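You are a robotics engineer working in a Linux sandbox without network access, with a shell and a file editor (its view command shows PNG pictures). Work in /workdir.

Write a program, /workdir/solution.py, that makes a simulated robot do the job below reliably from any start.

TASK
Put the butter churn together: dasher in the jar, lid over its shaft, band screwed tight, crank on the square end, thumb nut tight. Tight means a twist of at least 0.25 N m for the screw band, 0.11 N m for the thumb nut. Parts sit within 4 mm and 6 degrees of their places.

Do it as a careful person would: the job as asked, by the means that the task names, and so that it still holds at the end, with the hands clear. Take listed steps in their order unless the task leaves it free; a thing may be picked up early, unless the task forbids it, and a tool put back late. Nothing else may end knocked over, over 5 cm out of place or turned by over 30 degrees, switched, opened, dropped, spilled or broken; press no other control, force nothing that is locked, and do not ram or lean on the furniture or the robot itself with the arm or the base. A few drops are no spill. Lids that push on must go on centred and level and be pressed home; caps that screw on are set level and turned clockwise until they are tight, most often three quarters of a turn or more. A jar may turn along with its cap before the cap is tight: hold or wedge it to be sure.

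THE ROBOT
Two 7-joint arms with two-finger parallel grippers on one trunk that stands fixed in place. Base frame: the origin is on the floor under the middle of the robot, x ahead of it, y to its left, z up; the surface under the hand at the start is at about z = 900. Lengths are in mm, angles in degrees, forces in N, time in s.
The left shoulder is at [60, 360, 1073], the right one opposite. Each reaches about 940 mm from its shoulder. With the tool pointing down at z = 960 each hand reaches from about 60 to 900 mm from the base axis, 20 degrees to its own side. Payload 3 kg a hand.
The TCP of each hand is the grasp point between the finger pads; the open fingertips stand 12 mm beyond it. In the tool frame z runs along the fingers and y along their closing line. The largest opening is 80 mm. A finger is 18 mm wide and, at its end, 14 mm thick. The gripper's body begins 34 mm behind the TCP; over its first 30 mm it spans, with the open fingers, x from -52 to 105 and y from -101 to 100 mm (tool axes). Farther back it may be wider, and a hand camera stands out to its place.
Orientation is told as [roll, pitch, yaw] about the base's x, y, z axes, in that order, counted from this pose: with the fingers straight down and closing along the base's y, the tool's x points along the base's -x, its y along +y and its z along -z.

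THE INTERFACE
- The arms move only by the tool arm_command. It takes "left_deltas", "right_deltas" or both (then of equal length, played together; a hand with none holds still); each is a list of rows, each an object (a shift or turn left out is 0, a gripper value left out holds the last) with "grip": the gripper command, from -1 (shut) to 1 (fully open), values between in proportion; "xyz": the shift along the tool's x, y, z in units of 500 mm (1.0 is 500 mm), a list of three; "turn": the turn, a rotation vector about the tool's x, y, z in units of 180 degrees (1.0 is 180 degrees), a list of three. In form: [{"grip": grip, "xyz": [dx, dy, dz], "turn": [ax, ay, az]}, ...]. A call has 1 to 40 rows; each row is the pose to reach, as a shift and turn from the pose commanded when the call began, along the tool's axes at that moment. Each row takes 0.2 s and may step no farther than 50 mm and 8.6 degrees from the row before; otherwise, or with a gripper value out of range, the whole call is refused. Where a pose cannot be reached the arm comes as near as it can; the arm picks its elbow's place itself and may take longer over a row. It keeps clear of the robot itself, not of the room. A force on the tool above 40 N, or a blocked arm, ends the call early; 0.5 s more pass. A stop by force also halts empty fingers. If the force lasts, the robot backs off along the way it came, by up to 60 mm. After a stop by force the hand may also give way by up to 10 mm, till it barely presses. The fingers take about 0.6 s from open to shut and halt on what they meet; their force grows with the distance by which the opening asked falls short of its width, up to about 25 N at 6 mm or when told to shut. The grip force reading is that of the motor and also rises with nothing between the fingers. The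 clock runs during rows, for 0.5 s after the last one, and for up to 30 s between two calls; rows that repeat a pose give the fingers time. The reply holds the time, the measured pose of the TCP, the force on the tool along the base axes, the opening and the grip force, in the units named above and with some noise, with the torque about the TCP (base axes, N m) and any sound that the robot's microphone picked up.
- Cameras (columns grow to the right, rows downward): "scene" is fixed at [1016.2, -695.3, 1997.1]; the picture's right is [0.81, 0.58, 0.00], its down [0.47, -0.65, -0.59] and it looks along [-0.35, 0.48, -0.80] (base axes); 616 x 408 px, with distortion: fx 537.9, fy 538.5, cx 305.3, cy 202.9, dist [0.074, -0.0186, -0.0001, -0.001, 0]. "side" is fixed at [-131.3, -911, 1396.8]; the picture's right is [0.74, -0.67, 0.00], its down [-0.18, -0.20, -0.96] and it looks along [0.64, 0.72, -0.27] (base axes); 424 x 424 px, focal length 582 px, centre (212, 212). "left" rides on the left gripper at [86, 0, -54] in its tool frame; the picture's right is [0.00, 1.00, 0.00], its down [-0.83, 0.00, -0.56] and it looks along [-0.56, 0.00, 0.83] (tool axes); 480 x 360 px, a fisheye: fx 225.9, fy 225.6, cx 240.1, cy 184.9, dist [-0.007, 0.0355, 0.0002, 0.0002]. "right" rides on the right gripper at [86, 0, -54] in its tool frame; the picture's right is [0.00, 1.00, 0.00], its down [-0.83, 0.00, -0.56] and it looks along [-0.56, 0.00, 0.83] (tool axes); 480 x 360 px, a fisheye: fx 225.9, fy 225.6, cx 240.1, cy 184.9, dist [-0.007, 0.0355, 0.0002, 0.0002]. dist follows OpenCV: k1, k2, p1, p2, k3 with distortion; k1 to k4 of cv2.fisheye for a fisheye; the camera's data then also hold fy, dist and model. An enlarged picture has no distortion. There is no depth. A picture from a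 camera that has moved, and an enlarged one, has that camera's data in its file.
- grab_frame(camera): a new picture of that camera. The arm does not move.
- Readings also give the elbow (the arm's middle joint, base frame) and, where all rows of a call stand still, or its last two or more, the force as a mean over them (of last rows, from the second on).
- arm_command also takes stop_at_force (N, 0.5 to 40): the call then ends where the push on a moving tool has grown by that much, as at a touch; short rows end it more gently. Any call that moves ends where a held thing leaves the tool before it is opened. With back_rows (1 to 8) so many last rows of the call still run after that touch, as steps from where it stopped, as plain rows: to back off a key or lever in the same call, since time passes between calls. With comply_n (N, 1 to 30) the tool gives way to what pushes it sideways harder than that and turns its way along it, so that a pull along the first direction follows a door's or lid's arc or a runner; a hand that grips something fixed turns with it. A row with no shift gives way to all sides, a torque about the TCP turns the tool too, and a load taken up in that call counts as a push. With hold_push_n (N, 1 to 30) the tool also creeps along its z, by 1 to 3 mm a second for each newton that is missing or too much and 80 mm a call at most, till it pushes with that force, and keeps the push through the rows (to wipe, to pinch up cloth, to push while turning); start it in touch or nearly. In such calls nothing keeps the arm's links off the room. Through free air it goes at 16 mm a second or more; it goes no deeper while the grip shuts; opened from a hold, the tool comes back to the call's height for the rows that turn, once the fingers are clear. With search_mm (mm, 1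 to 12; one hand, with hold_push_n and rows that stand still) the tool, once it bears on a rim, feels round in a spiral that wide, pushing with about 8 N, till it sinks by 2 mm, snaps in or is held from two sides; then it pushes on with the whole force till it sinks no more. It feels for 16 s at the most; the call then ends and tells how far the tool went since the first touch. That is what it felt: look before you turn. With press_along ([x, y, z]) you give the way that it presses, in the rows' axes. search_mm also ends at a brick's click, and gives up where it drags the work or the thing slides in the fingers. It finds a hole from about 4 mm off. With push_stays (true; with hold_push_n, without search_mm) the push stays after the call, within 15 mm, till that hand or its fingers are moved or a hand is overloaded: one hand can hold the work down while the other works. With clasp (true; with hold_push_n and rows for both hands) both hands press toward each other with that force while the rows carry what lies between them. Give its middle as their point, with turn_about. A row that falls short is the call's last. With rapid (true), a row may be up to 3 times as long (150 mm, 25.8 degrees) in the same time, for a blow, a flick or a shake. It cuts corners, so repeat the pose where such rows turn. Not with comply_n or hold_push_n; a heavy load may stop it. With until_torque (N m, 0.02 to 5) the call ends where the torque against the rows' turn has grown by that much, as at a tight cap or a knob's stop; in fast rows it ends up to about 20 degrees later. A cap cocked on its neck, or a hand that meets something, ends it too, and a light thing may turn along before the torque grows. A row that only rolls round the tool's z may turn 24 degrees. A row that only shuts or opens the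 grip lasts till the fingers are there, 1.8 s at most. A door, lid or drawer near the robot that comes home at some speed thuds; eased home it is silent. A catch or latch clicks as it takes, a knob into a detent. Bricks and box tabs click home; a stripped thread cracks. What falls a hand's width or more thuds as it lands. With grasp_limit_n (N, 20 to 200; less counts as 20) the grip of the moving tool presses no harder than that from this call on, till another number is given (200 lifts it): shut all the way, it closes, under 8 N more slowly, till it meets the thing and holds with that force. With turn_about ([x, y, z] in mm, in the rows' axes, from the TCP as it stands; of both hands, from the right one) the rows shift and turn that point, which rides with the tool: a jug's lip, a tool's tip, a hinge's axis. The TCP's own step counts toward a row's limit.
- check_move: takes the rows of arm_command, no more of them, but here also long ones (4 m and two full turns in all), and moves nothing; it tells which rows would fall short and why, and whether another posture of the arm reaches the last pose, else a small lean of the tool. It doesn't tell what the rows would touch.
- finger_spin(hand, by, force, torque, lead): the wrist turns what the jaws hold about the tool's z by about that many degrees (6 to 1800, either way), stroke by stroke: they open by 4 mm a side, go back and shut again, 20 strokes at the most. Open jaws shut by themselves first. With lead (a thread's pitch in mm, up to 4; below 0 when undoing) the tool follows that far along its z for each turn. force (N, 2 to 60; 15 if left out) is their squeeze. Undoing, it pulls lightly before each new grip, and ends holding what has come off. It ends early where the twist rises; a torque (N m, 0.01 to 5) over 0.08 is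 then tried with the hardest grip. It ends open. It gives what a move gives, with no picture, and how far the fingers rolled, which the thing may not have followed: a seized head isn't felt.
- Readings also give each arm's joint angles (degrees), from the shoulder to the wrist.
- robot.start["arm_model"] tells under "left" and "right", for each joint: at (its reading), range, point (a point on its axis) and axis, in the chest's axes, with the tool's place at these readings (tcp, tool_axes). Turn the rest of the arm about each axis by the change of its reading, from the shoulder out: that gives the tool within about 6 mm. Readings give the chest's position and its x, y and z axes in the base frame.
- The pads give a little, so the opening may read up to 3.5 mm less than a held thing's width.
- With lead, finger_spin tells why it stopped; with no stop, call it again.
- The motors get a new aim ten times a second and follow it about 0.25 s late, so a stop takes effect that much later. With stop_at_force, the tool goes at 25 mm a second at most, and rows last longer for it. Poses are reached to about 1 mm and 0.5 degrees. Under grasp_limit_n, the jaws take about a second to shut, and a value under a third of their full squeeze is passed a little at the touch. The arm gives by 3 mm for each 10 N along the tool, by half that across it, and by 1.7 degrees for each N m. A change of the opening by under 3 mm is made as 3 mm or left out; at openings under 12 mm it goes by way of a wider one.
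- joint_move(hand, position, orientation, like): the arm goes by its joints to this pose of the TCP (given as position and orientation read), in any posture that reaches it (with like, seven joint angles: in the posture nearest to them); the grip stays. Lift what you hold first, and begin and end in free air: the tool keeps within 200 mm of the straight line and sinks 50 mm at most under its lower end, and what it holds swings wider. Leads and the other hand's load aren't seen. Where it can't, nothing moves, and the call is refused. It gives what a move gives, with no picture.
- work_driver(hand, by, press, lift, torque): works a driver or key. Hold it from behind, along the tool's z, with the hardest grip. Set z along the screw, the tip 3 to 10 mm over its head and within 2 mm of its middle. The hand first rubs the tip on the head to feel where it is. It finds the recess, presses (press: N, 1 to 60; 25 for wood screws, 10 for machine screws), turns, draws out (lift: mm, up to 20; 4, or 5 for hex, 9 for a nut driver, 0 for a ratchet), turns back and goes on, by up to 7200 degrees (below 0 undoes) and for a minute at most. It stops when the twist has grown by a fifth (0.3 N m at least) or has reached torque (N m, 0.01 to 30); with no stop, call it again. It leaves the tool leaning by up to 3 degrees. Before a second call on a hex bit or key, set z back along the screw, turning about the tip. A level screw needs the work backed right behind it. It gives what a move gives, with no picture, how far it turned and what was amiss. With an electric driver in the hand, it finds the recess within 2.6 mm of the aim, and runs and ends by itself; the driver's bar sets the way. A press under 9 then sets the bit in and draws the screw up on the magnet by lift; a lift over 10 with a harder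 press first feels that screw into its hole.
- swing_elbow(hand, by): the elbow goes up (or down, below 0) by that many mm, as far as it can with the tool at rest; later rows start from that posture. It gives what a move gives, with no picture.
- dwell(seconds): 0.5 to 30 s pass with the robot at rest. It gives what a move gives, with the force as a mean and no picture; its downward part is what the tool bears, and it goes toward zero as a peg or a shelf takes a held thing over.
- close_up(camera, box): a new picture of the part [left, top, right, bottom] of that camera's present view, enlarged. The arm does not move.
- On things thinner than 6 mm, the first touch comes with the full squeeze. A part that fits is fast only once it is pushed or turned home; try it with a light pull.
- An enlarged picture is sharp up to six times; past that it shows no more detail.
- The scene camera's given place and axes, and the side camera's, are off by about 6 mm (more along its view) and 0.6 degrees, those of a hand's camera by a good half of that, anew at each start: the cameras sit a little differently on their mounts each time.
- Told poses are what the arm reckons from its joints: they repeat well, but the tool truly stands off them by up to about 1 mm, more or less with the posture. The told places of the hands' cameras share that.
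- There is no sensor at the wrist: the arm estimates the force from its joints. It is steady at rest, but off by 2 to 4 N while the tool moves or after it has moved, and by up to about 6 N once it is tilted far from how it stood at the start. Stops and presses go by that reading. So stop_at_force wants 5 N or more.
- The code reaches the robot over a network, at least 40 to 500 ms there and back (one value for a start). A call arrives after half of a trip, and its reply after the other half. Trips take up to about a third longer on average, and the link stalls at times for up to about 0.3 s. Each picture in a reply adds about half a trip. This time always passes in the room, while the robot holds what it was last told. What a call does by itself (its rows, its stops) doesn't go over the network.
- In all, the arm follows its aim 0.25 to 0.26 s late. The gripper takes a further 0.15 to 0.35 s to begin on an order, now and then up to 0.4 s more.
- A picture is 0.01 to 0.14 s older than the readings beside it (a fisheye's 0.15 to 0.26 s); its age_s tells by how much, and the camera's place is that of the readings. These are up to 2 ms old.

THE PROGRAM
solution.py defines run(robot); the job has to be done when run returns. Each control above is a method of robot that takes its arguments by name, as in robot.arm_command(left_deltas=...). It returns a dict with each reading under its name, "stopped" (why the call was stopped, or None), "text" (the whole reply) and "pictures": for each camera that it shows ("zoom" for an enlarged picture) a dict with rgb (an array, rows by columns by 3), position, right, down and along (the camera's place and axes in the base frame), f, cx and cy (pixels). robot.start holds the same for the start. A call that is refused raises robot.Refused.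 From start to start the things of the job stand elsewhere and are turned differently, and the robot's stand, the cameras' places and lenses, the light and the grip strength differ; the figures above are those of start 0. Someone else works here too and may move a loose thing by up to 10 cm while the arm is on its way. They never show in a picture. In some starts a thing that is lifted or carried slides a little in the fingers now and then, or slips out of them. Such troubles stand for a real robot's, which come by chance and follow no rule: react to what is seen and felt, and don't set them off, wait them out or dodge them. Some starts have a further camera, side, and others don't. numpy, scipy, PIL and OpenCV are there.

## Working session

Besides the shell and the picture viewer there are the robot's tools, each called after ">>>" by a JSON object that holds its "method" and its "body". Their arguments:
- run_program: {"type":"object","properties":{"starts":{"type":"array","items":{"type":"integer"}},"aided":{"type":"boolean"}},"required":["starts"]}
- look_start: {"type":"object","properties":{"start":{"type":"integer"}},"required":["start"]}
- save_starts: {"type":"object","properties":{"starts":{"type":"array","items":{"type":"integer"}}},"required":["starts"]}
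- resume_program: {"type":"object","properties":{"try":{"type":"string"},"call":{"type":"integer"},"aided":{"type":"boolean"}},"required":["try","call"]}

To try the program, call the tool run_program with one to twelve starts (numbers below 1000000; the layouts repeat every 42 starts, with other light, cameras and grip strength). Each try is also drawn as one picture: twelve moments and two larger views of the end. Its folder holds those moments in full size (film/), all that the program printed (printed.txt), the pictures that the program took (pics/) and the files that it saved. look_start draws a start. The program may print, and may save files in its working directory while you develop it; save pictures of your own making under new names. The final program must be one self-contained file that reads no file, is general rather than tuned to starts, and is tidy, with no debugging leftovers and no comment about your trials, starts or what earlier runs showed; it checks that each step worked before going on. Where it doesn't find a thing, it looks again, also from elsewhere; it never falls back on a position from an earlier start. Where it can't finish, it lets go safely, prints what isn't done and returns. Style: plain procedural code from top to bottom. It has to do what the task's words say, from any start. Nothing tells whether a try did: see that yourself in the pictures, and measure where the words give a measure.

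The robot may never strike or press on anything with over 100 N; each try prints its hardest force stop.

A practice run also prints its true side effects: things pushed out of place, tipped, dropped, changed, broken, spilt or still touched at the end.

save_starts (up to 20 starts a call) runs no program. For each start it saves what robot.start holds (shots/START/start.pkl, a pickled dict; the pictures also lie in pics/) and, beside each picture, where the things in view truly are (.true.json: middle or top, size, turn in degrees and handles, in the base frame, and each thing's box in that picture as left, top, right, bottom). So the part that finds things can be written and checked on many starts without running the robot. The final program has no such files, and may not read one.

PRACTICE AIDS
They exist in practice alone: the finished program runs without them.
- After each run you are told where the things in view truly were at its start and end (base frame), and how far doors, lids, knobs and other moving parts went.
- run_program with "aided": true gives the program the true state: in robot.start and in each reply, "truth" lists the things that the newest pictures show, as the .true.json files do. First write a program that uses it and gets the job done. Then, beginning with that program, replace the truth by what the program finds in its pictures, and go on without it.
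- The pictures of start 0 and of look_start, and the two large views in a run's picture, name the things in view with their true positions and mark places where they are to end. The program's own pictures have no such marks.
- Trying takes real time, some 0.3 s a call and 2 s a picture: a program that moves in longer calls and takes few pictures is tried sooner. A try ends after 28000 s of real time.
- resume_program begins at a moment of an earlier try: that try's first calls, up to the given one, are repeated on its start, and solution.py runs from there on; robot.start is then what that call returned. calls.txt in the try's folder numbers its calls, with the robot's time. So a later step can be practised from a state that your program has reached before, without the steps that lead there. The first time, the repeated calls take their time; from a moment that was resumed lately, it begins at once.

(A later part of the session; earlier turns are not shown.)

```bash
cd /workdir/dev && cat motion.py scene.py dev.py; cat lg.sh mkres.sh b.sh
```

```text
# ---------------------------------------------------------------- moving and looking


def act(control, **arguments):
    reply = getattr(STATE['robot'], control)(**arguments)
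    if 'left_position' in reply:
        STATE['read'] = reply
    heard(reply)  # dev
    return reply


def reading(hand, what):
    return np.array(STATE['read'][hand + '_' + what], float)


def tool(hand):
    return pose(reading(hand, 'position'), spin('xyz', reading(hand, 'orientation')) @ DOWN)


def commanded(hand):
    return STATE['aims'].setdefault(hand, (tool(hand), 0))[0]


def send(paths, opening=None, **options):
    """One call that takes each hand through its tool poses. Keeps track of the commanded poses, from which rows count."""
    deltas = {}
    for hand, poses in paths.items():
        steps = [gap(np.eye(4), inv(commanded(hand)) @ T) for T in poses]
        grip = {} if opening is None else {'grip': float(np.clip(opening / 40 - 1, -1, 1))}
        deltas[hand + '_deltas'] = [dict(grip, xyz=(d[:3] / 500).tolist(), turn=(d[3:] / 180).tolist()) for d in steps]
    reply = act('arm_command', **deltas, **options)
    arrived = not reply['stopped']
    for hand, poses in paths.items():
        miss, count = gap(poses[-1], tool(hand)), STATE['aims'].pop(hand)[1]
        there = np.linalg.norm(miss[:3]) < 2.5 and np.linalg.norm(miss[3:]) < 1.3
        if there and not reply['stopped'] and 'hold_push_n' not in options:
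            STATE['aims'][hand] = (nudged(poses[-1], miss / (count + 1)), min(count + 1, 6))
        arrived &= there or 'out of reach' not in reply['text']
    return arrived


def rows_through(hand, targets, step):
    """The stances of the rows that lead from the commanded pose through the targets."""
    corners = stance_of(hand, np.array([commanded(hand)] + list(np.reshape(targets, (-1, 4, 4)))))
    rows = []
    for a, b in zip(corners, corners[1:]):
        turn = np.hypot(b[3] - a[3], np.linalg.norm(b[4:] - a[4:])) + 0.7 * abs(b[5] - a[5])
        count = int(max(np.linalg.norm(b[:3] - a[:3]) / step, turn / 8.0)) + 1
        rows += [a + (b - a) * k / count for k in range(1, count + 1)]
    return rows


def move_hands(targets, opening=None, step=45.0, rest=0, **options):
    """Take each hand through one or more tool poses in straight lines. Tells whether they got there."""
    rows = {hand: rows_through(hand, goals, step) for hand, goals in targets.items()}
    total = max(map(len, rows.values())) + rest
    rows = {hand: np.array(own + own[-1:] * (total - len(own))) for hand, own in rows.items()}
    done = 0
    while done < total:
        swing = np.max([abs(own[done:, 3:] - own[done, 3:]).sum(1) for own in rows.values()], 0)
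        count = min(40, np.argmax(np.r_[swing, 999] > 165))
        if not send({hand: pose_of(own[done:done + count]) for hand, own in rows.items()}, opening, **options):
            return False
        done += count
    return True


def move(hand, targets, opening=None, step=45.0, rest=0, **options):
    return move_hands({hand: targets}, opening, step, rest, **options)


def jaws(hand, opening, **options):
    """Drive the fingers to this opening and return the width they then have."""
    act('arm_command', **{hand + '_deltas': [{'grip': float(np.clip(opening / 40 - 1, -1, 1))}]}, **options)
    return float(reading(hand, 'grip_width'))


def turned(T, centre, degrees, rise=0.0):
    """T turned about the upright line through centre."""
    return pose(np.add(centre, [0, 0, rise]), spin('z', degrees)) @ pose(-np.asarray(centre)) @ T


def hand_view(hand, picture):
    return make_view(picture, tool(hand) @ STATE['cameras'][hand], [(gripper_shape(reading(hand, 'grip_width')), tool(hand))])


def zoom(hand, points, border=10.0):
    """An enlarged view of these points and so many mm around them from this hand's camera."""
    lens = dict(STATE['lenses'][hand], T=tool(hand) @ STATE['cameras'][hand])
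    size = np.array(lens['rgb'].shape[1::-1])
    uv = np.clip(project(lens, points), 0, size)
    half = np.clip(np.ptp(uv, axis=0).max() / 2 + border * pixels_per_mm(lens, points.mean(0)), 40, 170)
    middle = np.clip((uv.min(0) + uv.max(0)) / 2, half, size - half)
    box = np.r_[middle - half, middle + half].round().astype(int).tolist()
    return keep(hand_view(hand, act('close_up', camera=hand, box=box)['pictures']['zoom']), hand)  # dev
    return hand_view(hand, act('close_up', camera=hand, box=box)['pictures']['zoom'])


def calibrate(hand):
    """Find how the hand's camera sits on its mount, from where it sees the fingers."""
    view = dict(zoom(hand, apply(tool(hand), [[0, 0, -3]]), 46), T=STATE['cameras'][hand], blockers=[])
    shape = finger_edges(reading(hand, 'grip_width'))
    T = search([view], shape, np.eye(4), grid([9, 9, 9], 1), 1)[0]
    T, support = fit([view], shape, T, np.array([4, 4, 4, 0.3, 0.3, 0.3]), prior=np.eye(4), step=0.6)
    STATE['cameras'][hand] = inv(T) @ view['T']
    return support


def begin(robot):
    STATE.clear()
    STATE.update(robot=robot, read=robot.start, arms=robot.start['arm_model'], floor=901.0, held=None, fitted=[], tight=[], failed=[],
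                 chest=pose(robot.start['chest position'], np.array(robot.start['chest axes']).T),
                 aims={}, trails={}, postures={}, parts={}, lenses={}, cameras={}, calibrated={})
    for hand in HANDS:
        picture = robot.start['pictures'][hand]
        u, _, v = np.linalg.svd(np.array([picture['right'], picture['down'], picture['along']]).T)
        STATE['lenses'][hand] = make_view(picture, pose(picture['position'], u @ v))
        STATE['cameras'][hand] = inv(tool(hand)) @ STATE['lenses'][hand]['T']


# ---------------------------------------------------------------- the counter and what stands on it

CELL = 4.0
CORNER = np.array([320.0, -640.0])
CELLS = (200, 320)
LAYERS = 28

# What a part looks like from afar: rings of one colour, each as (colour, radius, height).
MARKS = {
    'jar': [('edge', 29.3, 150), ('edge', 46, 112), ('edge', 30, 141), ('bare', 62, 0)],
    'dasher': [('gold', 0, 20), ('gold', 0, 60), ('gold', 0, 112), ('gold', 0, 150), ('bare', 36, 150), ('bare', 50, 0)],
    'lid': [('red', 4, 20), ('pale', 23, 6), ('bare', 46, 0)],
    'band': [('gold', 30, 14), ('bare', 9, 0), ('bare', 52, 0)],
    'crank': [('red', 4, 6), ('bare', 26, 0)],
    'nut': [('gold', 4, 6), ('bare', 24, 0), ('bare', 12, 60)],
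}


def cell_points(height, stride=1):
    x, y = np.meshgrid(*(c + CELL * np.arange(0, n, stride) for c, n in zip(CORNER, CELLS)), indexing='ij')
    return np.stack([x, y, np.full(x.shape, STATE['floor'] + height)], -1)


def above(value, limit, width):
    return 0.5 + 0.5 * np.tanh((value - limit) / width)


def open_pixels(view):
    """Which pixels of a fisheye picture show the room, rather than the hand or what it holds."""
    h, w = view['rgb'].shape[:2]
    uv = np.stack(np.meshgrid(np.arange(1.0, w, 3), np.arange(1.0, h, 3)), -1).reshape(-1, 2)
    flat = (uv - view['c']) / view['f']
    angle = np.linspace(0, 1.5, 100)
    angle = np.interp(np.linalg.norm(flat, axis=1), bent(angle, view['dist']), angle)[:, None]
    clear = unblocked(view, apply(view['T'], 400 * np.c_[unit(flat) * np.sin(angle), np.cos(angle)])) & in_picture(view, uv)
    return cv2.resize(ndimage.minimum_filter(clear.reshape(h // 3, w // 3), 3).astype(np.float32), (w, h))


def colours(view):
    """For each pixel: whether it shows the room, and how much it is of the bare counter, of brass or wood, red, pale, on an edge."""
    if 'colours' not in view:
        shown, rgb = open_pixels(view), cv2.GaussianBlur(view['rgb'].astype(np.float32), (0, 0), 0.6)
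        uv = project(view, cell_points(0, 3)[13:])
        ground = sample(rgb, uv[sample(shown, uv) > 0.5])
        ground = np.median(ground[ground.sum(1) <= np.percentile(ground.sum(1), 50)], 0)
        r, g, b = np.moveaxis(np.log((rgb + 8) / (ground + 8)), 2, 0)
        gold, red = above(g - b, 0.08, 0.08) * above(g, 0.45, 0.25), above(r - g, 0.35, 0.15) * above(r, 0.45, 0.25)
        plain = (1 - gold) * (1 - red)
        maps = {'shown': 1, 'bare': plain * above(-g, -0.85, 0.2), 'gold': gold, 'red': red, 'pale': plain * above(g, 0.6, 0.4),
                'edge': above(ndimage.gaussian_gradient_magnitude(view['tone'].mean(2), 0.8), 0.035, 0.025)}
        maps['clear'] = ndimage.minimum_filter(maps['bare'], 3) > 0.75
        view['colours'] = {name: (shown * values).astype(np.float32) for name, values in maps.items()}
    return view['colours']


def colour_sums(views, names, points):
    """For each of these colours, its sum over the views at these points."""
    pixels = [project(view, points) for view in views]
    return [sum(sample(colours(view)[name], uv) for view, uv in zip(views, pixels)) for name in names]


def likely_places(views, name):
    """For each cell, how well the colours around it agree with this part standing there."""
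    score = np.ones(CELLS)
    for colour, radius, height in MARKS[name]:
        total, shown = colour_sums(views, (colour, 'shown'), cell_points(height))
        steps = np.arange(-int(radius / CELL) - 1, int(radius / CELL) + 2)
        ring = np.maximum(1 - abs(np.hypot(*np.meshgrid(steps, steps)) - radius / CELL), 0)
        score *= cv2.filter2D(total, -1, ring / ring.sum()) / (cv2.filter2D(shown, -1, ring / ring.sum()) + 0.3)
    return score


def on_map(cells, points):
    """The values that a map of the counter has under these points."""
    return sample(cells.astype(np.float32), ((points[..., :2] - CORNER) / CELL)[..., ::-1])


def map_counter(views):
    """Find where the counter is and what space over it is taken.

    Space is free where the bare counter is seen through it. The rest is taken where it hides counter that is known
    to be bare, or where it reaches all the way down.
    """
    bare, gold, red, shown = colour_sums(views, ('bare', 'gold', 'red', 'shown'), cell_points(0))
    patches = ndimage.label(ndimage.binary_opening(gold + red < 0.3 * shown - 0.4, iterations=4))[0]
    counter = np.maximum.accumulate(patches == np.bincount(patches[patches > 0]).argmax(), 0)
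    STATE['counter'] = cv2.morphologyEx(counter.astype(np.uint8), cv2.MORPH_CLOSE, np.ones((1, 45))) > 0
    bare = ndimage.binary_erosion((bare > 0.5 * shown + 0.5) & STATE['counter'])
    points = np.stack([cell_points(2 * CELL * (k + 1), 2) for k in range(LAYERS)], 2)
    clear, hiding, shown = np.zeros((3,) + points.shape[:-1])
    for view in views:
        eye, uv = view['T'][:3, 3], project(view, points)
        behind = eye + (points - eye) * (STATE['floor'] - eye[2]) / (points[..., 2:] - eye[2])
        clear += sample(colours(view)['clear'], uv)
        shown += sample(colours(view)['shown'], uv)
        hiding += (sample(colours(view)['shown'] - colours(view)['bare'], uv) > 0.6) * on_map(bare, behind)
    unseen = (clear < 0.7) & STATE['counter'][::2, ::2, None]
    lumps = ndimage.label(np.minimum.accumulate(unseen, 2) | (unseen & (hiding > 2.5)), np.ones((3, 3, 3)))[0]
    sure = (lumps > 0) & (np.bincount(lumps.ravel())[lumps] > 15)
    STATE['taken'] = ndimage.binary_dilation(sure, iterations=14, mask=(clear < 0.3 + 0.12 * shown) & ((shown > 7.5) | (hiding > 2.5)))


def find(views, name, shape, also=()):
    """Where the views show this part standing, among the likeliest places and those given: its pose and its score."""
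    likely = likely_places(views, name) * (ndimage.distance_transform_edt(STATE['counter']) > 3)
    peaks = np.argsort(-(likely * (likely == ndimage.maximum_filter(likely, 9))).ravel())[:6]
    found = []
    for place in list(cell_points(0).reshape(-1, 3)[peaks]) + list(also):
        near = [view for view in views if sample(colours(view)['shown'], project(view, place[None]))[0] > 0.5]
        near = sorted(near, key=lambda view: np.linalg.norm(view['T'][:3, 3] - place))[:6]
        turns = range(0, {'crank': 360, 'dasher': 90}.get(name, 1), 12)
        T = search(near, shape, [pose(place, spin('z', a)) for a in turns], grid([12, 12, 0], 3), 3)[0]
        found.append(search(near, shape, [T @ pose(R=spin('z', a)) for a in (-5, 0, 5)], grid([3, 3, 0], 1), 1))
    return max(found, key=lambda f: f[1] * (on_map(ndimage.maximum_filter(likely, 5), f[0][None, :3, 3])[0] + 0.01) ** 0.25)


def clutter_around(parts):
    """The taken space that is not that of these parts, as points."""
    points = np.stack([cell_points(2 * CELL * (k + 1), 2) for k in range(LAYERS)], 2)
    own = cKDTree(np.vstack([apply(P, surface(SHAPES[name], 6)) for name, P in parts.items()]))
    distance = np.zeros(STATE['taken'].shape)
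    distance[STATE['taken']] = own.query(points[STATE['taken']])[0]
    lumps, count = ndimage.label(distance > 20, np.ones((3, 3, 3)))
    apart = np.r_[0, ndimage.maximum(distance, lumps, np.arange(1, count + 1))] > 60
    return points[apart[lumps]]

import pickle, types
np.set_printoptions(suppress=True, linewidth=250, precision=2)
LOG = []
def note(*a):
    out = []
    for x in a:
        if isinstance(x, np.ndarray) and x.shape == (4, 4): x = '(%.1f %.1f %.1f y%.1f t%.1f)' % (*x[:3, 3], yaw_of(x), tilt_of(x))
        elif isinstance(x, (float, np.floating)) or (isinstance(x, np.ndarray) and x.ndim == 0): x = '%.2f' % x
        out.append(str(x))
    line = '%d c%d v%d ' % (STATE['read']['time_s'], STATE.get('calls', 0), STATE.get('n', 0)) + ' '.join(out)
    with open('log.txt', 'a') as f: f.write(line + '\n')
    if a[0] in ('SETBACK', 'SOUND', 'TRUTH'): print(line)
def heard(reply):
    STATE['calls'] = STATE.get('calls', 0) + 1
    for t in reply.get('truth') or []:
        if t['name'] != 'lid': STATE.setdefault('truth', {})[t['name'].split()[-1]] = t
    for l in reply['text'].split('\n'):
        if 'out of reach' in l: note('REACH', l[:400], reply['left_joint angles'], reply['right_joint angles'])
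        if any(w in l.lower() for w in ('sound', 'thud', 'crack', 'click', 'microphone', 'heard')): note('SOUND', l[:150])
def rel(name):
    T = STATE.get('truth', {}); a = {'band': 'jar', 'nut': 'crank'}[name]
    return '' if name not in T or a not in T else 'rel %.0f %s %.0f' % ((T[name]['yaw'] - T[a]['yaw']) % 360, a, T[a]['yaw'])
MID={'jar':75,'dasher':98.75,'lid':16,'band':8,'nut':7}
def off(name, T):
    t = STATE.get('truth', {}).get(name)
    if not t: return ''
    c = apply(T, [27.2, 0, 21] if name == 'crank' else [0, 0, MID[name]])
    return '{%.1f %.1f %.1f y%.0f t%s}' % (*(c - t['centre']), (yaw_of(T) - t['yaw'] + 180) % 360 - 180, t['tilt'])
def tell():
    act('grab_frame', camera='scene'); T = STATE.get('truth', {})
    note('TRUTH', ' '.join(f"{k}{[int(x) for x in T[k]['centre']]}y{T[k]['yaw']:.0f}t{T[k]['tilt']}" for k in SHAPES if k in T))
def keep(v, hand, name='z'):
    STATE['n'] = STATE.get('n', 0) + 1
    pickle.dump(dict(v, tool=tool(hand), tone=None, hand=hand, width=float(reading(hand, 'grip_width')), parts=dict(STATE['parts']), held=STATE['held'], truth=dict(STATE.get('truth', {}))), open('v%03d_%s.pkl' % (STATE['n'], name), 'wb'))
    return v
def checkpoint(name):
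    note('CHECKPOINT', name)
    pickle.dump({k: v for k, v in STATE.items() if k != 'robot'}, open('state_%s.pkl' % name, 'wb'))
_act = act
def act(control, **arguments):
    reply = _act(control, **arguments)
    if control not in ('close_up', 'grab_frame', 'check_move'):
        with open('joints.txt', 'a') as f:
            for h in HANDS:
                if h + '_deltas' in arguments or arguments.get('hand') == h:
                    f.write('c%d %s %s %s\n' % (STATE['calls'], h, stance_of(h, tool(h)).round(1).tolist(), list(reply[h + '_joint angles'])))
    return reply
#!/bin/bash
# usage: lg.sh run_start [from-pattern] [width]
sed -n "/${2:-.}/,\$p" /workdir/runs/$1/log.txt | grep -v "grip band\|grip nut\|TRUTH" | cut -d' ' -f2- | sed 's/True//; s/ t0.0//g; s/  */ /g; s/\[ /[/g' | awk '/ stroke /{printf "%s%s", (j?"\n":""), $0; j=1; next} {if(j&&/ open /){printf " o%s d%s",$4,$5} else {if(j&&/follow/){$1="";$2="";$3="";$4="";print " |" $0} else print (j?"\n":"") $0; j=0}}' | sed 's/  */ /g' | cut -c1-${3:-190}
#!/bin/bash
# usage: mkres.sh run checkpoint [python statement]
cat > /workdir/dev/res.py <<F

def run(robot):
    STATE.update(pickle.load(open('/workdir/runs/$1/state_$2.pkl', 'rb')), robot=robot)
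    $3
    assemble()
F
/workdir/dev/b.sh res.py; grep "CHECKPOINT $2\$" /workdir/runs/$1/log.txt
#!/bin/bash
cd /workdir/dev; cat head.py geo.py shapes.py vision.py arm.py motion.py scene.py plan.py job.py dev.py $1 > ../solution.py; python3 -m py_compile ../solution.py; python3 -m pyflakes ../solution.py 2>/dev/null
```

```bash
cd /workdir/dev && cat plan.py
```

```text
# ---------------------------------------------------------------- planning

PARKED = {'left': np.array([380.0, 500, 1230, -45, 0, 0]), 'right': np.array([380.0, -500, 1230, 45, 0, 0])}
EASY_POSTURE = [-24.0, -40.0, 0.0, 130.0, 0.0, 90.0, -69.0]
LEANS = (0, -15, -30, -42, -50, 15, 30, 45)
CRUISE = 265.0
SHORT_STROKE = {'band': 12, 'nut': 45}

# Where a part is gripped: the middle of the pads in the part's frame, and the part's width there.
GRIPS = {'dasher': [(0, 0, 165, 10)], 'lid': [(0, 0, 27, 21.8)], 'band': [(0, 0, 11, 67.4)],
         'crank': [(0, 0, 9, 20), (56, 0, 29, 17)], 'nut': [(0, 0, 9, 20.5)]}

# Where a part goes: the part that guides it, and over that one's foot the heights at which it enters and is seated.
SEATS = {'dasher': ('jar', 150, 6.7), 'lid': ('dasher', 197.5, 137.9), 'band': ('lid', 59.6, -2.8),
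         'crank': ('dasher', 197.5, 172.6), 'nut': ('dasher', 197.5, 192.5)}


def opening_for(width):
    return min(80.0, width + 22)


def obstacles(without=(), extra=np.zeros((0, 3))):
    """A search tree of all that stands on the counter, but for the parts named."""
    parts = [apply(P, surface(SHAPES[name], 6)) for name, P in STATE['parts'].items() if name not in without]
    return cKDTree(np.vstack([STATE['clutter'], extra] + parts))


def placed(stances, points):
    T = pose_of(stances)
    return points @ T[..., :3, :3].swapaxes(-1, -2) + T[..., None, :3, 3]


def room(tree, points, enough=30.0):
    """For each row of points, the least distance from an obstacle."""
    low = points[..., 2] < tree.maxes[2] + enough
    distance = np.full(low.shape, float(enough))
    distance[low] = tree.query(points[low], distance_upper_bound=enough)[0]
    return distance.min(tuple(range(1, low.ndim)), initial=enough)


def arm_room(tree, hand, q):
    """For each row of joint angles, how far the forearm and the wrist stay from the obstacles."""
    R, p, joints, _ = links(hand, q)
    forearm = joints[:, 3:4] + np.linspace(0.3, 1, 8)[:, None] * (joints[:, 4:5] - joints[:, 3:4])
    return room(tree, np.concatenate([forearm, (p - 250 * R[:, :, 2])[:, None]], 1), 90) - 60


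def between(a, b, count):
    """Evenly spaced steps from each row of a to that of b, without a itself."""
    return a[:, None] + np.linspace(0, 1, count + 1)[1:, None] * (b - a)[:, None]


def strain(clearance, ease):
    """What speaks against a way of moving: little room, or little ease in the joints."""
    cost = 300 / np.clip(clearance, 1, 30) + 100 / np.clip(ease, 1, 25) - 14
    return np.where((clearance < 2) | (ease < 2), np.inf, cost)


def cheapest(cost, count):
    order = np.argsort(cost, kind='stable')[:count]
    return order[np.isfinite(cost[order])]


def grip_pose(centre, yaw, lean, ground):
    """The tool pose with the middle of the pads at centre, or as much higher as keeps the fingertips off the ground."""
    a = np.radians(abs(lean))
    z = max(centre[2], ground + 2.5 + 9 * (np.cos(a) + np.sin(a)) - 1.2 * np.sin(2 * a))
    return pose_of([centre[0], centre[1], z, yaw, lean, 0]) @ pose([0, 0, -3])


def wrist_from_shoulder(hand, stances):
    return placed(stances, np.array([[0, 0, -207.0]]))[:, 0] - shoulder(hand)


def lifted(hand, stances, z):
    """The stances raised to at least z, and drawn toward the shoulder as far as it takes to keep the arm bent."""
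    stances = np.c_[stances[:, :2], np.maximum(stances[:, 2], z), stances[:, 3:]]
    wrist = wrist_from_shoulder(hand, stances)
    excess = np.linalg.norm(wrist[:, :2], axis=1) - np.sqrt(np.maximum(775 ** 2 - wrist[:, 2] ** 2, 0))
    stances[:, :2] -= unit(wrist[:, :2]) * np.maximum(excess, 0)[:, None]
    return stances


def from_park(hand, corners):
    """The joint angles at the corners of routes that begin at the parking place, and the ease of each route."""
    routes = np.stack([np.tile(PARKED[hand], (len(corners[0]), 1))] + corners, 1)
    q, ease = follow(hand, STATE['postures'][hand], routes)
    return q, ease[:, -1]


def holds_on(name, grip):
    """The tool poses in which the fingers could close on a part at this grip without the hand touching the counter."""
    P, body = STATE['parts'][name], hand_points()
    if 20 < tilt_of(P) < 160:
        yaws = np.degrees(np.arctan2(P[1, 2], P[0, 2])) + np.array([0, 180])
    elif name == 'crank' and grip[0] == 0:
        yaws = yaw_of(P) + np.array([-10, 0, 10, 170, 180, 190])
    else:
        yaws = range(0, 360, 10)
    holds = [grip_pose(apply(P, grip[:3]), yaw, lean, STATE['floor']) for yaw in yaws for lean in LEANS]
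    return np.array([T for T in holds if apply(T, body)[:, 2].min() > STATE['floor'] + 5])


def ways_to_take(name, grip, hand):
    """The easiest few ways at each lean in which this hand can take a part.

    Each has its cost, the stances at which the approach begins and ends, and the joint angles on the way out.
    """
    centre, own = apply(STATE['parts'][name], grip[:3]), apply(STATE['parts'][name], surface(SHAPES[name], 6))
    tree, points = obstacles([name], own[np.linalg.norm(own - centre, axis=1) > 45]), hand_points(opening_for(grip[3]))
    hold = stance_of(hand, holds_on(name, grip))
    hold = hold[np.linalg.norm(wrist_from_shoulder(hand, hold), axis=1) < 812]
    hold = hold[room(tree, placed(hold, points)) > 2] if len(hold) else hold
    if not len(hold):
        return []
    slant = np.concatenate([np.where(hold[:, 4] > 1, a, -a) for a in (0, 35, 65)])
    hold = np.tile(hold, (3, 1))
    start = hold - 110 * np.c_[pose_of(np.c_[hold[:, :4], slant, 0 * slant])[:, :3, 2], np.zeros((len(hold), 3))]
    high = lifted(hand, start, STATE['floor'] + CRUISE)
    q, ease = from_park(hand, [high, start, hold])
    clearance = arm_room(tree, hand, q[:, -1]) * (ease > 2)
    eyes = placed(start, STATE['cameras'][hand][None, :3, 3])[:, 0]
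    clearance = np.minimum(clearance, room(obstacles([name]), between(eyes, np.tile(centre, (len(eyes), 1)), 12)[:, :-2]))
    for k in np.flatnonzero(clearance > 2):
        path = np.concatenate([between(start[[k]], hold[[k]], 5), between(high[[k]], start[[k]], 5)], 1)
        clearance[k] = min(clearance[k], room(tree, placed(path, points))[0])
    cost = 0.03 * abs(slant) + 0.1 * abs(hold[:, 4]) + strain(clearance, ease)
    cost += sum(40 * (abs(hold - other)[:, :5] < [25, 25, 25, 25, 10]).all(1) for other in STATE['failed'])
    return [{'hand': hand, 'grip': grip, 'cost': cost[k], 'start': start[k], 'hold': hold[k], 'q': q[k, 1]}
            for lean in LEANS for k in cheapest(np.where(abs(hold[:, 4] - lean) < 1, cost, np.inf), 6)]


def look_pose(T):
    """The tool pose drawn back from T, so that the camera sees what lies under the held part."""
    return pose(T[:3, 3] - 45 * unit(T[:3, 0] * [1, 1, 0]) + [0, 0, 20], T[:3, :3])


def plan_carry(name, ways, goals, entry, leans):
    """The easiest way to bring a part to one of the goals, from so far above it and with a lean in this range, or None."""
    plans, tree, beside = [], obstacles([name]), obstacles([name, 'dasher'])
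    for hand in HANDS:
        options = [dict(way, goal=goal, seat=stance_of(hand, goal @ inv(STATE['parts'][name]) @ pose_of(way['hold'])))
                   for way in ways if way['hand'] == hand for goal in goals]
        options = [option for option in options if leans[0] <= option['seat'][4] <= leans[1]]
        if not options:
            continue
        cost, start, hold, seat, q = (np.array([option[key] for option in options]) for key in ('cost', 'start', 'hold', 'seat', 'q'))
        over = seat + [0, 0, entry + 10, 0, 0, 0]
        look = stance_of(hand, np.array([look_pose(T) for T in pose_of(over)]))
        high = lifted(hand, start, np.maximum(look[:, 2], STATE['floor'] + CRUISE))
        near = lifted(hand, look, high[:, 2])
        q, ease = follow(hand, q, np.stack([start, high, near, look, over, seat], 1))
        cost = cost + 0.01 * abs(seat[:, 3] - hold[:, 3]) + 0.002 * np.linalg.norm(near[:, :2] - high[:, :2], axis=1)
        for k in cheapest(cost + strain(30, ease[:, -1]), 60):
            load = apply(inv(pose_of(hold[k])) @ STATE['parts'][name], surface(SHAPES[name]))
            legs = (hold, start, 4), (start, high, 4), (high, near, 12), (near, look, 2)
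            trip = np.concatenate([between(a[[k]], b[[k]], count) for a, b, count in legs], 1)
            clearance = min(room(tree, placed(trip, np.vstack([load, hand_points(options[k]['grip'][3])])))[0],
                            room(beside, placed(between(over[[k]], seat[[k]], 4), hand_points()))[0], arm_room(tree, hand, q[k, -1:])[0])
            plans.append(dict(options[k], cost=cost[k] + strain(clearance, ease[k, -1]), high=high[k], near=near[k], dbg=(clearance, ease[k, -1])))
    return min((plan for plan in plans if np.isfinite(plan['cost'])), key=lambda plan: plan['cost'], default=None)


def plan_fitting(name, ways):
    """A way to bring a part straight to its seat on the churn, or None."""
    guide, entry, seat = SEATS[name]
    goals = [raised(STATE['parts'][guide], seat) @ pose(R=spin('z', a)) for a in range(0, 360, 90 if name == 'crank' else 20)]
    leans = {'band': (-52, -40), 'dasher': (-65, 32)}.get(name, (-52, 32))
    return plan_carry(name, [way for way in ways if way['grip'] == GRIPS[name][0]], goals, entry - seat, leans)


def free_spots(name, hands):
    """Places on the counter with room for a part and a hand, which these hands reach well; best first."""
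    spots = cell_points(0, 6)[ndimage.distance_transform_edt(STATE['counter'])[::6, ::6] * CELL > 60]
    clearance = room(obstacles([name]), spots[:, None] + np.arange(10, 200, 30)[:, None] * [0, 0, 1], 140)
    cost = np.where(clearance > 75, 140 - clearance, np.inf) + 0.1 * np.linalg.norm(spots - STATE['parts'][name][:3, 3], axis=1)
    cost += sum(np.maximum(np.linalg.norm(spots[:, :2] - shoulder(hand)[:2], axis=1) - 700, 0) for hand in hands)
    chosen = []
    for k in cheapest(cost, len(cost)):
        if all(np.linalg.norm(spots[k] - other) > 70 for other in chosen):
            chosen.append(spots[k])
    return chosen


def plan_relay(name, ways):
    """A way to set a part down upright at a place from where it can well be fitted, or None."""
    worker = min(HANDS, key=lambda hand: np.linalg.norm(STATE['parts']['jar'][:3, 3] - shoulder(hand)))
    where, plans = STATE['parts'][name], []
    for spot in free_spots(name, {worker, min(ways, key=lambda way: way['cost'])['hand']})[:4]:
        turns = (0, 60, 120, 180, 240, 300) if name == 'crank' else range(0, 360, 30)
        plan = plan_carry(name, ways, [pose(spot, spin('z', bearing(worker, spot) + a)) for a in turns], 30, (-52, 32))
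        if plan:
            STATE['parts'][name] = plan['goal']
            onward = plan_fitting(name, ways_to_take(name, GRIPS[name][0], worker))
            STATE['parts'][name] = where
            plans += [dict(plan, cost=plan['cost'] + onward['cost'] + 10, relay=True)] if onward else []
            if onward and onward['cost'] < 25:
                break
    return min(plans, key=lambda plan: plan['cost'], default=None)


def plan_errand(name, ways):
    """The easiest way to get a part nearer to its seat: straight there, or by way of a better place on the counter."""
    plans = [plan_fitting(name, ways)]
    if ways and not (plans[0] and plans[0]['cost'] < 35):
        plans.append(plan_relay(name, ways))
    return min(filter(None, plans), key=lambda plan: plan['cost'], default=None)


def stroke_pose(name, yaw, lean):
    """The tool pose in which the band or the nut is gripped on the churn."""
    foot = STATE['parts'][name][:3, 3]
    return grip_pose(foot + [0, 0, 16 if name == 'band' else 0], yaw, lean, foot[2] - 0.7)


def plan_arcs(name, hand, lean):
    """The arcs over which a hand can turn the band or the nut at this lean, each with its first yaw and its span.

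    At the band, spans near a multiple of 90 degrees are left out: the dasher's square end would not show such a turn.
    """
    yaws = np.round(stance_of(hand, stroke_pose(name, 0, 0))[3], -1) + np.arange(-520, 370, 10)
    grips = np.array([np.r_[stroke_pose(name, yaw, lean)[:3, 3], yaw, lean, 0] for yaw in yaws])
    first = np.flatnonzero(abs(stance_of(hand, pose_of(grips))[:, 3] - yaws) < 1)
    steps = first[:, None] - np.arange(17)
    tree = obstacles(['jar'] + list(STATE['fitted']))
    clearance = np.minimum.accumulate(room(tree, placed(grips, hand_points(opening_for(GRIPS[name][0][3]))))[steps], 1)
    over = grips[first] + [0, 0, 70, 0, 0, 0]
    high = lifted(hand, over, STATE['floor'] + CRUISE)
    routes = np.concatenate([np.stack([np.tile(PARKED[hand], (len(first), 1)), high, over], 1), grips[steps]], 1)
    ease = follow(hand, STATE['postures'][hand], routes)[1][:, 2:]
    cost = strain(clearance, ease) + 3000 / (10 * np.arange(17) + 1)
    cost[:, [0, 1, 2, 3] + [7, 8, 9, 10, 11, 15, 16] * (name == 'band')] = np.inf
    return [{'hand': hand, 'lean': lean, 'yaw': yaws[k], 'span': 10 * row.argmin(), 'cost': row.min(), 'high': high[n]}
            for n, (k, row) in enumerate(zip(first, cost)) if np.isfinite(row.min())]


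def hold_pose(name, azimuth, lean):
    """The tool pose in which the second hand, coming from this azimuth, steadies the work.

    For the nut it grips the crank's knob. For the band the side of one finger lies on the dasher's tip.
    """
    yaw = azimuth + 180 * (lean > 0)
    if name == 'nut':
        return pose_of(np.r_[STATE['parts']['crank'][:3, 3] + spin('z', azimuth) @ [56, 0, 29], yaw, lean, 0]) @ pose([0, 0, -3])
    return pose_of(np.r_[STATE['parts']['dasher'][:3, 3] + [0, 0, 197.5], yaw, lean, 0]) @ pose([-9 * np.sign(lean), -7, -5])


def plan_holds(name, hand):
    """The ways in which a hand can steady the work from its own side."""
    leans = (75, 62) if name == 'nut' else (82, -82)
    choices = [(azimuth * (1 if hand == 'left' else -1), lean) for azimuth in range(30, 180, 10) for lean in leans]
    hold, start = (stance_of(hand, np.array([hold_pose(name, *choice) @ pose([0, 0, -back]) for choice in choices])) for back in (0, 85))
    high = lifted(hand, start, STATE['floor'] + CRUISE + 60)
    q, ease = from_park(hand, [high, start, hold])
    tree = obstacles(['jar'] + STATE['fitted'])
    path = np.concatenate([between(high, start, 4), between(start, hold, 3)], 1)
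    cost = strain(np.minimum(room(tree, placed(path, hand_points(40))), arm_room(tree, hand, q[:, -1])), ease)
    return [{'hand': hand, 'azimuth': azimuth, 'lean': lean, 'high': high[k], 'cost': cost[k] + 0.05 * abs(abs(azimuth) - 110) + 3 * leans.index(lean)}
            for k, (azimuth, lean) in enumerate(choices) if np.isfinite(cost[k])]


def hands_apart(name, lean, hold_lean, yaws):
    """How near the turning hand comes to the steadying one at these yaws, counted from the latter's azimuth."""
    helper = cKDTree(apply(hold_pose(name, 0, hold_lean), hand_points(40 if name == 'nut' else 1)))
    return min(helper.query(apply(stroke_pose(name, yaw, lean), hand_points(opening_for(GRIPS[name][0][3]))))[0].min() for yaw in yaws)


def plan_turning(name):
    """The easiest pair of an arc for turning the band or the nut and a hold for the other hand, or None.

    At the band the turning hand leans, so that the dasher's shaft passes its palm. While the other hand is there too,
    the two have to stand side by side: the strokes are then short, and begin at the hold's azimuth plus its lead.
    """
    leans, leads = ((-42, -50), range(180, 201, 5)) if name == 'band' else ((0, 10, 18, 26), range(3, 44, 5))
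    pairs, apart = [], {}
    for hand, helper in (HANDS, HANDS[::-1]):
        holds = [dict(hold, lead=lead) for hold in plan_holds(name, helper) for lead in leads]
        for arc in [arc for lean in leans for arc in plan_arcs(name, hand, lean)]:
            for hold in holds:
                key = (arc['lean'], hold['lean'], (hold['lead'], hold['lead'] - SHORT_STROKE[name]))
                if (arc['yaw'] - hold['azimuth'] - hold['lead']) % 360 <= arc['span'] - SHORT_STROKE[name]:
                    apart[key] = apart.get(key) or hands_apart(name, *key)
                    pairs.append((arc['cost'] + 0.25 * abs(arc['lean']) + hold['cost'] + 200 / apart[key], arc, hold))
    return min(pairs, key=lambda pair: pair[0])[1:] if pairs else None
```

>>> {"method": "run_program", "body": {"starts": [2,3,4,5,7,12,18,25], "aided": true}}

```text
start 2: the program ran to its end; ended at 976 s after 489 calls; force stops 0; side effects: none; picture: runs/044_start2/film.png
truly, at the start (base frame, mm): churn jar middle [755.0, 25.0, 975.0], turned -86.0 degrees; wooden dasher middle [769.0, 181.0, 999.0], turned 115.0 degrees; churn lid middle [773.0, 282.0, 916.0], turned 91.0 degrees; crank middle [701.0, -130.0, 921.0], turned 80.0 degrees; screw band middle [796.0, -121.0, 908.0], turned -30.0 degrees; thumb nut middle [907.0, -127.0, 907.0], turned 124.0 degrees
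truly, at the end (base frame, mm): churn jar middle [757.0, 19.0, 975.0], turned -173.0 degrees; wooden dasher middle [758.0, 21.0, 1006.0], turned -103.0 degrees; churn lid middle [757.0, 19.0, 1061.0], turned 14.0 degrees; crank middle [752.0, -9.0, 1101.0], turned -101.0 degrees; screw band middle [757.0, 19.0, 1046.0], turned 152.0 degrees; thumb nut middle [757.0, 18.0, 1102.0], turned -149.0 degrees
truly, parts that move: top drawer slides from 0 (shut) to 465 (open) mm: 0 at the start, 0 to 0 on the way, 0 at the end; second drawer slides from 0 (shut) to 465 (open) mm: 0 at the start, 0 to 0 on the way, 0 at the end
975 c489 v130 TRUTH jar[757, 19, 975]y-173t0 dasher[758, 21, 1006]y-103t2 lid[757, 19, 1061]y14t0 band[757, 19, 1046]y152t0 crank[752, -9, 1101]y-101t2 nut[757, 18, 1102]y-149t2

start 3: the program ran to its end; ended at 1070 s after 540 calls; force stops 0; side effects: none; picture: runs/044_start3/film.png
truly, at the start (base frame, mm): churn jar middle [508.0, 197.0, 975.0], turned -30.0 degrees; wooden dasher middle [586.0, 72.0, 999.0], turned -49.0 degrees; churn lid middle [667.0, -127.0, 916.0], turned 69.0 degrees; crank middle [590.0, -37.0, 921.0], turned 38.0 degrees; screw band middle [541.0, -216.0, 908.0], turned -53.0 degrees; thumb nut middle [667.0, -13.0, 907.0], turned 59.0 degrees; measuring cup middle [820.0, 140.0, 926.0], turned -15.0 degrees; mesh strainer middle [770.0, -341.0, 1018.0], turned -38.0 degrees; sponge middle [800.0, 310.0, 916.0]
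truly, at the end (base frame, mm): churn jar middle [515.0, 210.0, 975.0], turned 176.0 degrees; wooden dasher middle [515.0, 210.0, 1006.0], turned -20.0 degrees; churn lid middle [515.0, 210.0, 1061.0], turned -88.0 degrees; crank middle [506.0, 185.0, 1101.0], turned -111.0 degrees; screw band middle [515.0, 210.0, 1046.0], turned 90.0 degrees; thumb nut middle [515.0, 210.0, 1101.0], turned 114.0 degrees
truly, parts that move: top drawer slides from 0 (shut) to 465 (open) mm: 0 at the start, 0 to 0 on the way, 0 at the end; second drawer slides from 0 (shut) to 465 (open) mm: 0 at the start, 0 to 0 on the way, 0 at the end
131 c76 v38 SETBACK the dasher is not where it was
157 c89 v38 TRUTH jar[508, 197, 975]y-30t0 dasher[507, 196, 1006]y-50t0 lid[668, -127, 916]y66t0 band[541, -216, 908]y-53t0 crank[590, -37, 921]y38t0 nut[667, -13, 907]y59t0
295 c165 v74 SETBACK the lid is not where it was
319 c176 v74 TRUTH jar[508, 197, 975]y-30t0 dasher[508, 197, 1006]y-50t0 lid[508, 197, 1061]y66t0 band[541, -217, 908]y-51t0 crank[590, -37, 921]y38t0 nut[667, -13, 907]y59t0
1069 c540 v167 TRUTH jar[515, 210, 975]y176t0 dasher[515, 210, 1006]y-20t0 lid[515, 210, 1061]y-88t0 band[515, 210, 1046]y90t0 crank[506, 185, 1101]y-111t0 nut[515, 210, 1101]y114t0

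start 4: the program ran to its end; ended at 1018 s after 496 calls; force stops 0; side effects: none; picture: runs/044_start4/film.png
truly, at the start (base frame, mm): churn jar middle [733.0, -99.0, 975.0], turned 131.0 degrees; wooden dasher middle [651.0, 134.0, 999.0], turned -163.0 degrees; churn lid middle [652.0, 39.0, 916.0], turned -64.0 degrees; crank middle [793.0, 65.0, 921.0], turned 71.0 degrees; screw band middle [611.0, -108.0, 908.0], turned 90.0 degrees; thumb nut middle [658.0, -260.0, 907.0], turned 61.0 degrees; sponge middle [900.0, 260.0, 916.0]; measuring cup middle [920.0, 90.0, 926.0], turned -15.0 degrees
truly, at the end (base frame, mm): churn jar middle [737.0, -103.0, 975.0], turned 31.0 degrees; wooden dasher middle [738.0, -103.0, 1006.0], turned 114.0 degrees; churn lid middle [737.0, -103.0, 1061.0], turned 179.0 degrees; crank middle [727.0, -78.0, 1101.0], turned 111.0 degrees; screw band middle [737.0, -103.0, 1046.0], turned -118.0 degrees; thumb nut middle [738.0, -103.0, 1101.0], turned -69.0 degrees
truly, parts that move: top drawer slides from 0 (shut) to 465 (open) mm: 0 at the start, 0 to 0 on the way, 0 at the end; second drawer slides from 0 (shut) to 465 (open) mm: 0 at the start, 0 to 0 on the way, 0 at the end; third drawer slides from 0 (shut) to 465 (open) mm: 0 at the start, 0 to 0 on the way, 0 at the end
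128 c67 v32 SETBACK the lid is not where it was
138 c72 v32 TRUTH jar[733, -99, 975]y131t0 dasher[733, -99, 1006]y180t0 lid[722, 100, 916]y-72t0 band[611, -108, 908]y90t0 crank[793, 65, 921]y71t0 nut[658, -260, 907]y61t0
1017 c496 v142 TRUTH jar[737, -103, 975]y31t0 dasher[738, -103, 1006]y114t0 lid[737, -103, 1061]y179t0 band[737, -103, 1046]y-118t0 crank[727, -78, 1101]y111t0 nut[738, -103, 1101]y-69t0

start 5: the program ran to its end; ended at 1060 s after 602 calls; force stops 0; side effects: none; picture: runs/044_start5/film.png
truly, at the start (base frame, mm): churn jar middle [762.0, -71.0, 975.0], turned 131.0 degrees; wooden dasher middle [686.0, 194.0, 999.0], turned 30.0 degrees; churn lid middle [725.0, 82.0, 916.0], turned 102.0 degrees; crank middle [788.0, -281.0, 921.0], turned -90.0 degrees; screw band middle [697.0, -225.0, 908.0], turned 164.0 degrees; thumb nut middle [709.0, -351.0, 907.0], turned 32.0 degrees; mesh strainer middle [920.0, -391.0, 1018.0], turned -38.0 degrees
truly, at the end (base frame, mm): churn jar middle [762.0, -69.0, 975.0], turned -18.0 degrees; wooden dasher middle [762.0, -69.0, 1006.0], turned -11.0 degrees; churn lid middle [763.0, -69.0, 1061.0], turned -53.0 degrees; crank middle [769.0, -43.0, 1101.0], turned 75.0 degrees; screw band middle [762.0, -69.0, 1046.0], turned -104.0 degrees; thumb nut middle [762.0, -69.0, 1101.0], turned -15.0 degrees
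truly, parts that move: top drawer slides from 0 (shut) to 465 (open) mm: 0 at the start, 0 to 0 on the way, 0 at the end; second drawer slides from 0 (shut) to 465 (open) mm: 0 at the start, 0 to 0 on the way, 0 at the end; slow cooker dial turns from 0 (shut) to 180 (open) degrees: 0 at the start, 0 to 0 on the way, 0 at the end; left pantry cupboard door turns from 0 (shut) to 108 (open) degrees: 0 at the start, 0 to 0 on the way, 0 at the end
115 c67 v32 SETBACK the lid is not where it was
125 c73 v32 TRUTH jar[762, -71, 975]y131t0 dasher[761, -71, 1006]y35t0 lid[725, 82, 916]y102t0 band[697, -225, 908]y164t0 crank[788, -281, 921]y-90t0 nut[709, -351, 907]y32t0
226 c134 v60 SETBACK the band is not where it was
235 c140 v60 TRUTH jar[762, -71, 975]y131t0 dasher[762, -71, 1006]y35t0 lid[762, -71, 1061]y97t0 band[697, -225, 908]y164t0 crank[788, -281, 921]y-90t0 nut[709, -351, 907]y32t0
295 c178 v79 SETBACK the band is not where it was
305 c184 v79 TRUTH jar[762, -71, 975]y131t0 dasher[762, -71, 1006]y35t0 lid[762, -71, 1061]y97t0 band[697, -225, 908]y164t0 crank[788, -281, 921]y-90t0 nut[709, -351, 907]y32t0
1060 c602 v184 TRUTH jar[762, -69, 975]y-18t0 dasher[762, -69, 1006]y-11t0 lid[763, -69, 1061]y-53t0 band[762, -69, 1046]y-104t0 crank[769, -43, 1101]y75t0 nut[762, -69, 1101]y-15t0

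start 7: the program ran to its end; ended at 853 s after 424 calls; force stops 0; side effects: none; picture: runs/044_start7/film.png
truly, at the start (base frame, mm): churn jar middle [611.0, 155.0, 975.0], turned 11.0 degrees; wooden dasher middle [587.0, 48.0, 999.0], turned -39.0 degrees; churn lid middle [603.0, 294.0, 916.0], turned 31.0 degrees; crank middle [546.0, -66.0, 921.0], turned -145.0 degrees; screw band middle [561.0, -187.0, 908.0], turned -125.0 degrees; thumb nut middle [682.0, 45.0, 907.0], turned 30.0 degrees; measuring cup middle [820.0, 240.0, 926.0], turned -15.0 degrees; mesh strainer middle [770.0, -241.0, 1018.0], turned -38.0 degrees; sponge middle [800.0, 410.0, 916.0]; mixing bowl middle [811.0, -274.0, 974.0], turned -90.0 degrees; spoon middle [810.0, 120.0, 909.0], turned 10.0 degrees
truly, at the end (base frame, mm): churn jar middle [615.0, 164.0, 975.0], turned -25.0 degrees; wooden dasher middle [614.0, 163.0, 1006.0], turned -11.0 degrees; churn lid middle [615.0, 163.0, 1061.0], turned -3.0 degrees; crank middle [607.0, 137.0, 1101.0], turned -106.0 degrees; screw band middle [615.0, 164.0, 1046.0], turned 101.0 degrees; thumb nut middle [615.0, 163.0, 1101.0], turned -19.0 degrees
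truly, parts that move: slow cooker dial turns from 0 (shut) to 180 (open) degrees: 0 at the start, 0 to 0 on the way, 0 at the end; top drawer slides from 0 (shut) to 465 (open) mm: 0 at the start, 0 to 0 on the way, 0 at the end; second drawer slides from 0 (shut) to 465 (open) mm: 0 at the start, 0 to 0 on the way, 0 at the end; left pantry cupboard door turns from 0 (shut) to 108 (open) degrees: 0 at the start, 0 to 0 on the way, 0 at the end
852 c424 v119 TRUTH jar[615, 164, 975]y-25t0 dasher[614, 163, 1006]y-11t0 lid[615, 163, 1061]y-3t0 band[615, 164, 1046]y101t0 crank[607, 137, 1101]y-106t0 nut[615, 163, 1101]y-19t0

start 12: the program ran to its end; ended at 1125 s after 623 calls; force stops 0; side effects: none; picture: runs/044_start12/film.png
truly, at the start (base frame, mm): churn jar middle [761.0, 63.0, 975.0], turned -3.0 degrees; wooden dasher middle [827.0, 176.0, 999.0], turned -155.0 degrees; churn lid middle [742.0, 276.0, 916.0], turned 126.0 degrees; crank middle [757.0, -97.0, 921.0], turned 14.0 degrees; screw band middle [652.0, -133.0, 908.0], turned 176.0 degrees; thumb nut middle [725.0, -168.0, 907.0], turned -49.0 degrees
truly, at the end (base frame, mm): churn jar middle [762.0, 64.0, 975.0], turned -78.0 degrees; wooden dasher middle [762.0, 63.0, 1006.0], turned 23.0 degrees; churn lid middle [762.0, 63.0, 1061.0], turned 49.0 degrees; crank middle [770.0, 37.0, 1101.0], turned -73.0 degrees; screw band middle [762.0, 64.0, 1046.0], turned 4.0 degrees; thumb nut middle [762.0, 63.0, 1101.0], turned 175.0 degrees
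truly, parts that move: top drawer slides from 0 (shut) to 465 (open) mm: 0 at the start, 0 to 0 on the way, 0 at the end; second drawer slides from 0 (shut) to 465 (open) mm: 0 at the start, 0 to 0 on the way, 0 at the end
116 c65 v32 SETBACK the lid is not where it was
126 c70 v32 TRUTH jar[761, 63, 975]y-3t0 dasher[761, 62, 1006]y-155t0 lid[765, 331, 916]y128t0 band[652, -133, 908]y176t0 crank[757, -97, 921]y14t0 nut[725, -168, 907]y-49t0
923 c481 v151 SETBACK the right hand did not get there (out of reach)
938 c487 v151 TRUTH jar[762, 64, 975]y-78t0 dasher[762, 63, 1006]y23t0 lid[762, 63, 1061]y49t0 band[762, 64, 1046]y4t0 crank[770, 37, 1101]y-73t0 nut[762, 63, 1101]y175t0
975 c517 v167 SETBACK there is no room to turn the nut
986 c522 v167 TRUTH jar[762, 64, 975]y-78t0 dasher[762, 63, 1006]y23t0 lid[762, 63, 1061]y49t0 band[762, 64, 1046]y4t0 crank[770, 37, 1101]y-73t0 nut[762, 63, 1101]y175t0
1022 c552 v183 SETBACK there is no room to turn the nut
1033 c557 v183 TRUTH jar[762, 64, 975]y-78t0 dasher[762, 63, 1006]y23t0 lid[762, 63, 1061]y49t0 band[762, 64, 1046]y4t0 crank[770, 37, 1101]y-73t0 nut[762, 63, 1101]y175t0
1070 c587 v199 SETBACK there is no room to turn the nut
1081 c592 v199 TRUTH jar[762, 64, 975]y-78t0 dasher[762, 63, 1006]y23t0 lid[762, 63, 1061]y49t0 band[762, 64, 1046]y4t0 crank[770, 37, 1101]y-73t0 nut[762, 63, 1101]y175t0
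1117 c622 v215 SETBACK there is no room to turn the nut
1117 c623 v215 TRUTH jar[762, 64, 975]y-78t0 dasher[762, 63, 1006]y23t0 lid[762, 63, 1061]y49t0 band[762, 64, 1046]y4t0 crank[770, 37, 1101]y-73t0 nut[762, 63, 1101]y175t0

start 18: the program ran to its end; ended at 1036 s after 581 calls; force stops 0; side effects: none; picture: runs/044_start18/film.png
truly, at the start (base frame, mm): churn jar middle [752.0, 45.0, 975.0], turned -178.0 degrees; wooden dasher middle [809.0, 200.0, 999.0], turned -115.0 degrees; churn lid middle [705.0, 208.0, 916.0], turned -40.0 degrees; crank middle [896.0, -177.0, 921.0], turned 71.0 degrees; screw band middle [809.0, -241.0, 908.0], turned 40.0 degrees; thumb nut middle [810.0, -335.0, 907.0], turned 62.0 degrees
truly, at the end (base frame, mm): churn jar middle [755.0, 49.0, 975.0], turned 102.0 degrees; wooden dasher middle [755.0, 50.0, 1006.0], turned 84.0 degrees; churn lid middle [755.0, 48.0, 1061.0], turned -174.0 degrees; crank middle [751.0, 20.0, 1101.0], turned -98.0 degrees; screw band middle [755.0, 49.0, 1046.0], turned -91.0 degrees; thumb nut middle [754.0, 48.0, 1101.0], turned 173.0 degrees
truly, parts that move: top drawer slides from 0 (shut) to 465 (open) mm: 0 at the start, 0 to 0 on the way, 0 at the end; second drawer slides from 0 (shut) to 465 (open) mm: 0 at the start, 0 to 0 on the way, 0 at the end; left pantry cupboard door turns from 0 (shut) to 108 (open) degrees: 0 at the start, 0 to 0 on the way, 0 at the end
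498 c283 v87 SETBACK the nut is not where it was
507 c289 v87 TRUTH jar[753, 48, 975]y105t0 dasher[753, 50, 1006]y169t2 lid[753, 48, 1061]y-171t0 band[753, 48, 1046]y-89t0 crank[783, 41, 1098]y-10t8 nut[810, -335, 907]y62t0
1035 c581 v162 TRUTH jar[755, 49, 975]y102t0 dasher[755, 50, 1006]y84t1 lid[755, 48, 1061]y-174t0 band[755, 49, 1046]y-91t0 crank[751, 20, 1101]y-98t1 nut[754, 48, 1101]y173t1

start 25: the program ran to its end; ended at 991 s after 467 calls; force stops 0; side effects: none; picture: runs/044_start25/film.png
truly, at the start (base frame, mm): churn jar middle [710.0, 81.0, 975.0], turned -42.0 degrees; wooden dasher middle [793.0, 309.0, 999.0], turned -110.0 degrees; churn lid middle [830.0, 168.0, 916.0], turned 180.0 degrees; crank middle [889.0, 13.0, 921.0], turned -110.0 degrees; screw band middle [752.0, -49.0, 908.0], turned 21.0 degrees; thumb nut middle [820.0, -130.0, 907.0], turned 76.0 degrees
truly, at the end (base frame, mm): churn jar middle [710.0, 86.0, 975.0], turned 166.0 degrees; wooden dasher middle [708.0, 85.0, 1006.0], turned -17.0 degrees; churn lid middle [709.0, 85.0, 1061.0], turned 28.0 degrees; crank middle [699.0, 60.0, 1101.0], turned -112.0 degrees; screw band middle [710.0, 86.0, 1046.0], turned 130.0 degrees; thumb nut middle [709.0, 85.0, 1101.0], turned -157.0 degrees
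truly, parts that move: top drawer slides from 0 (shut) to 465 (open) mm: 0 at the start, 0 to 0 on the way, 0 at the end; second drawer slides from 0 (shut) to 465 (open) mm: 0 at the start, 0 to 0 on the way, 0 at the end; third drawer slides from 0 (shut) to 465 (open) mm: 0 at the start, 0 to 0 on the way, 0 at the end
990 c467 v127 TRUTH jar[710, 86, 975]y166t0 dasher[708, 85, 1006]y-17t0 lid[709, 85, 1061]y28t0 band[710, 86, 1046]y130t0 crank[699, 60, 1101]y-112t0 nut[709, 85, 1101]y-157t0
```

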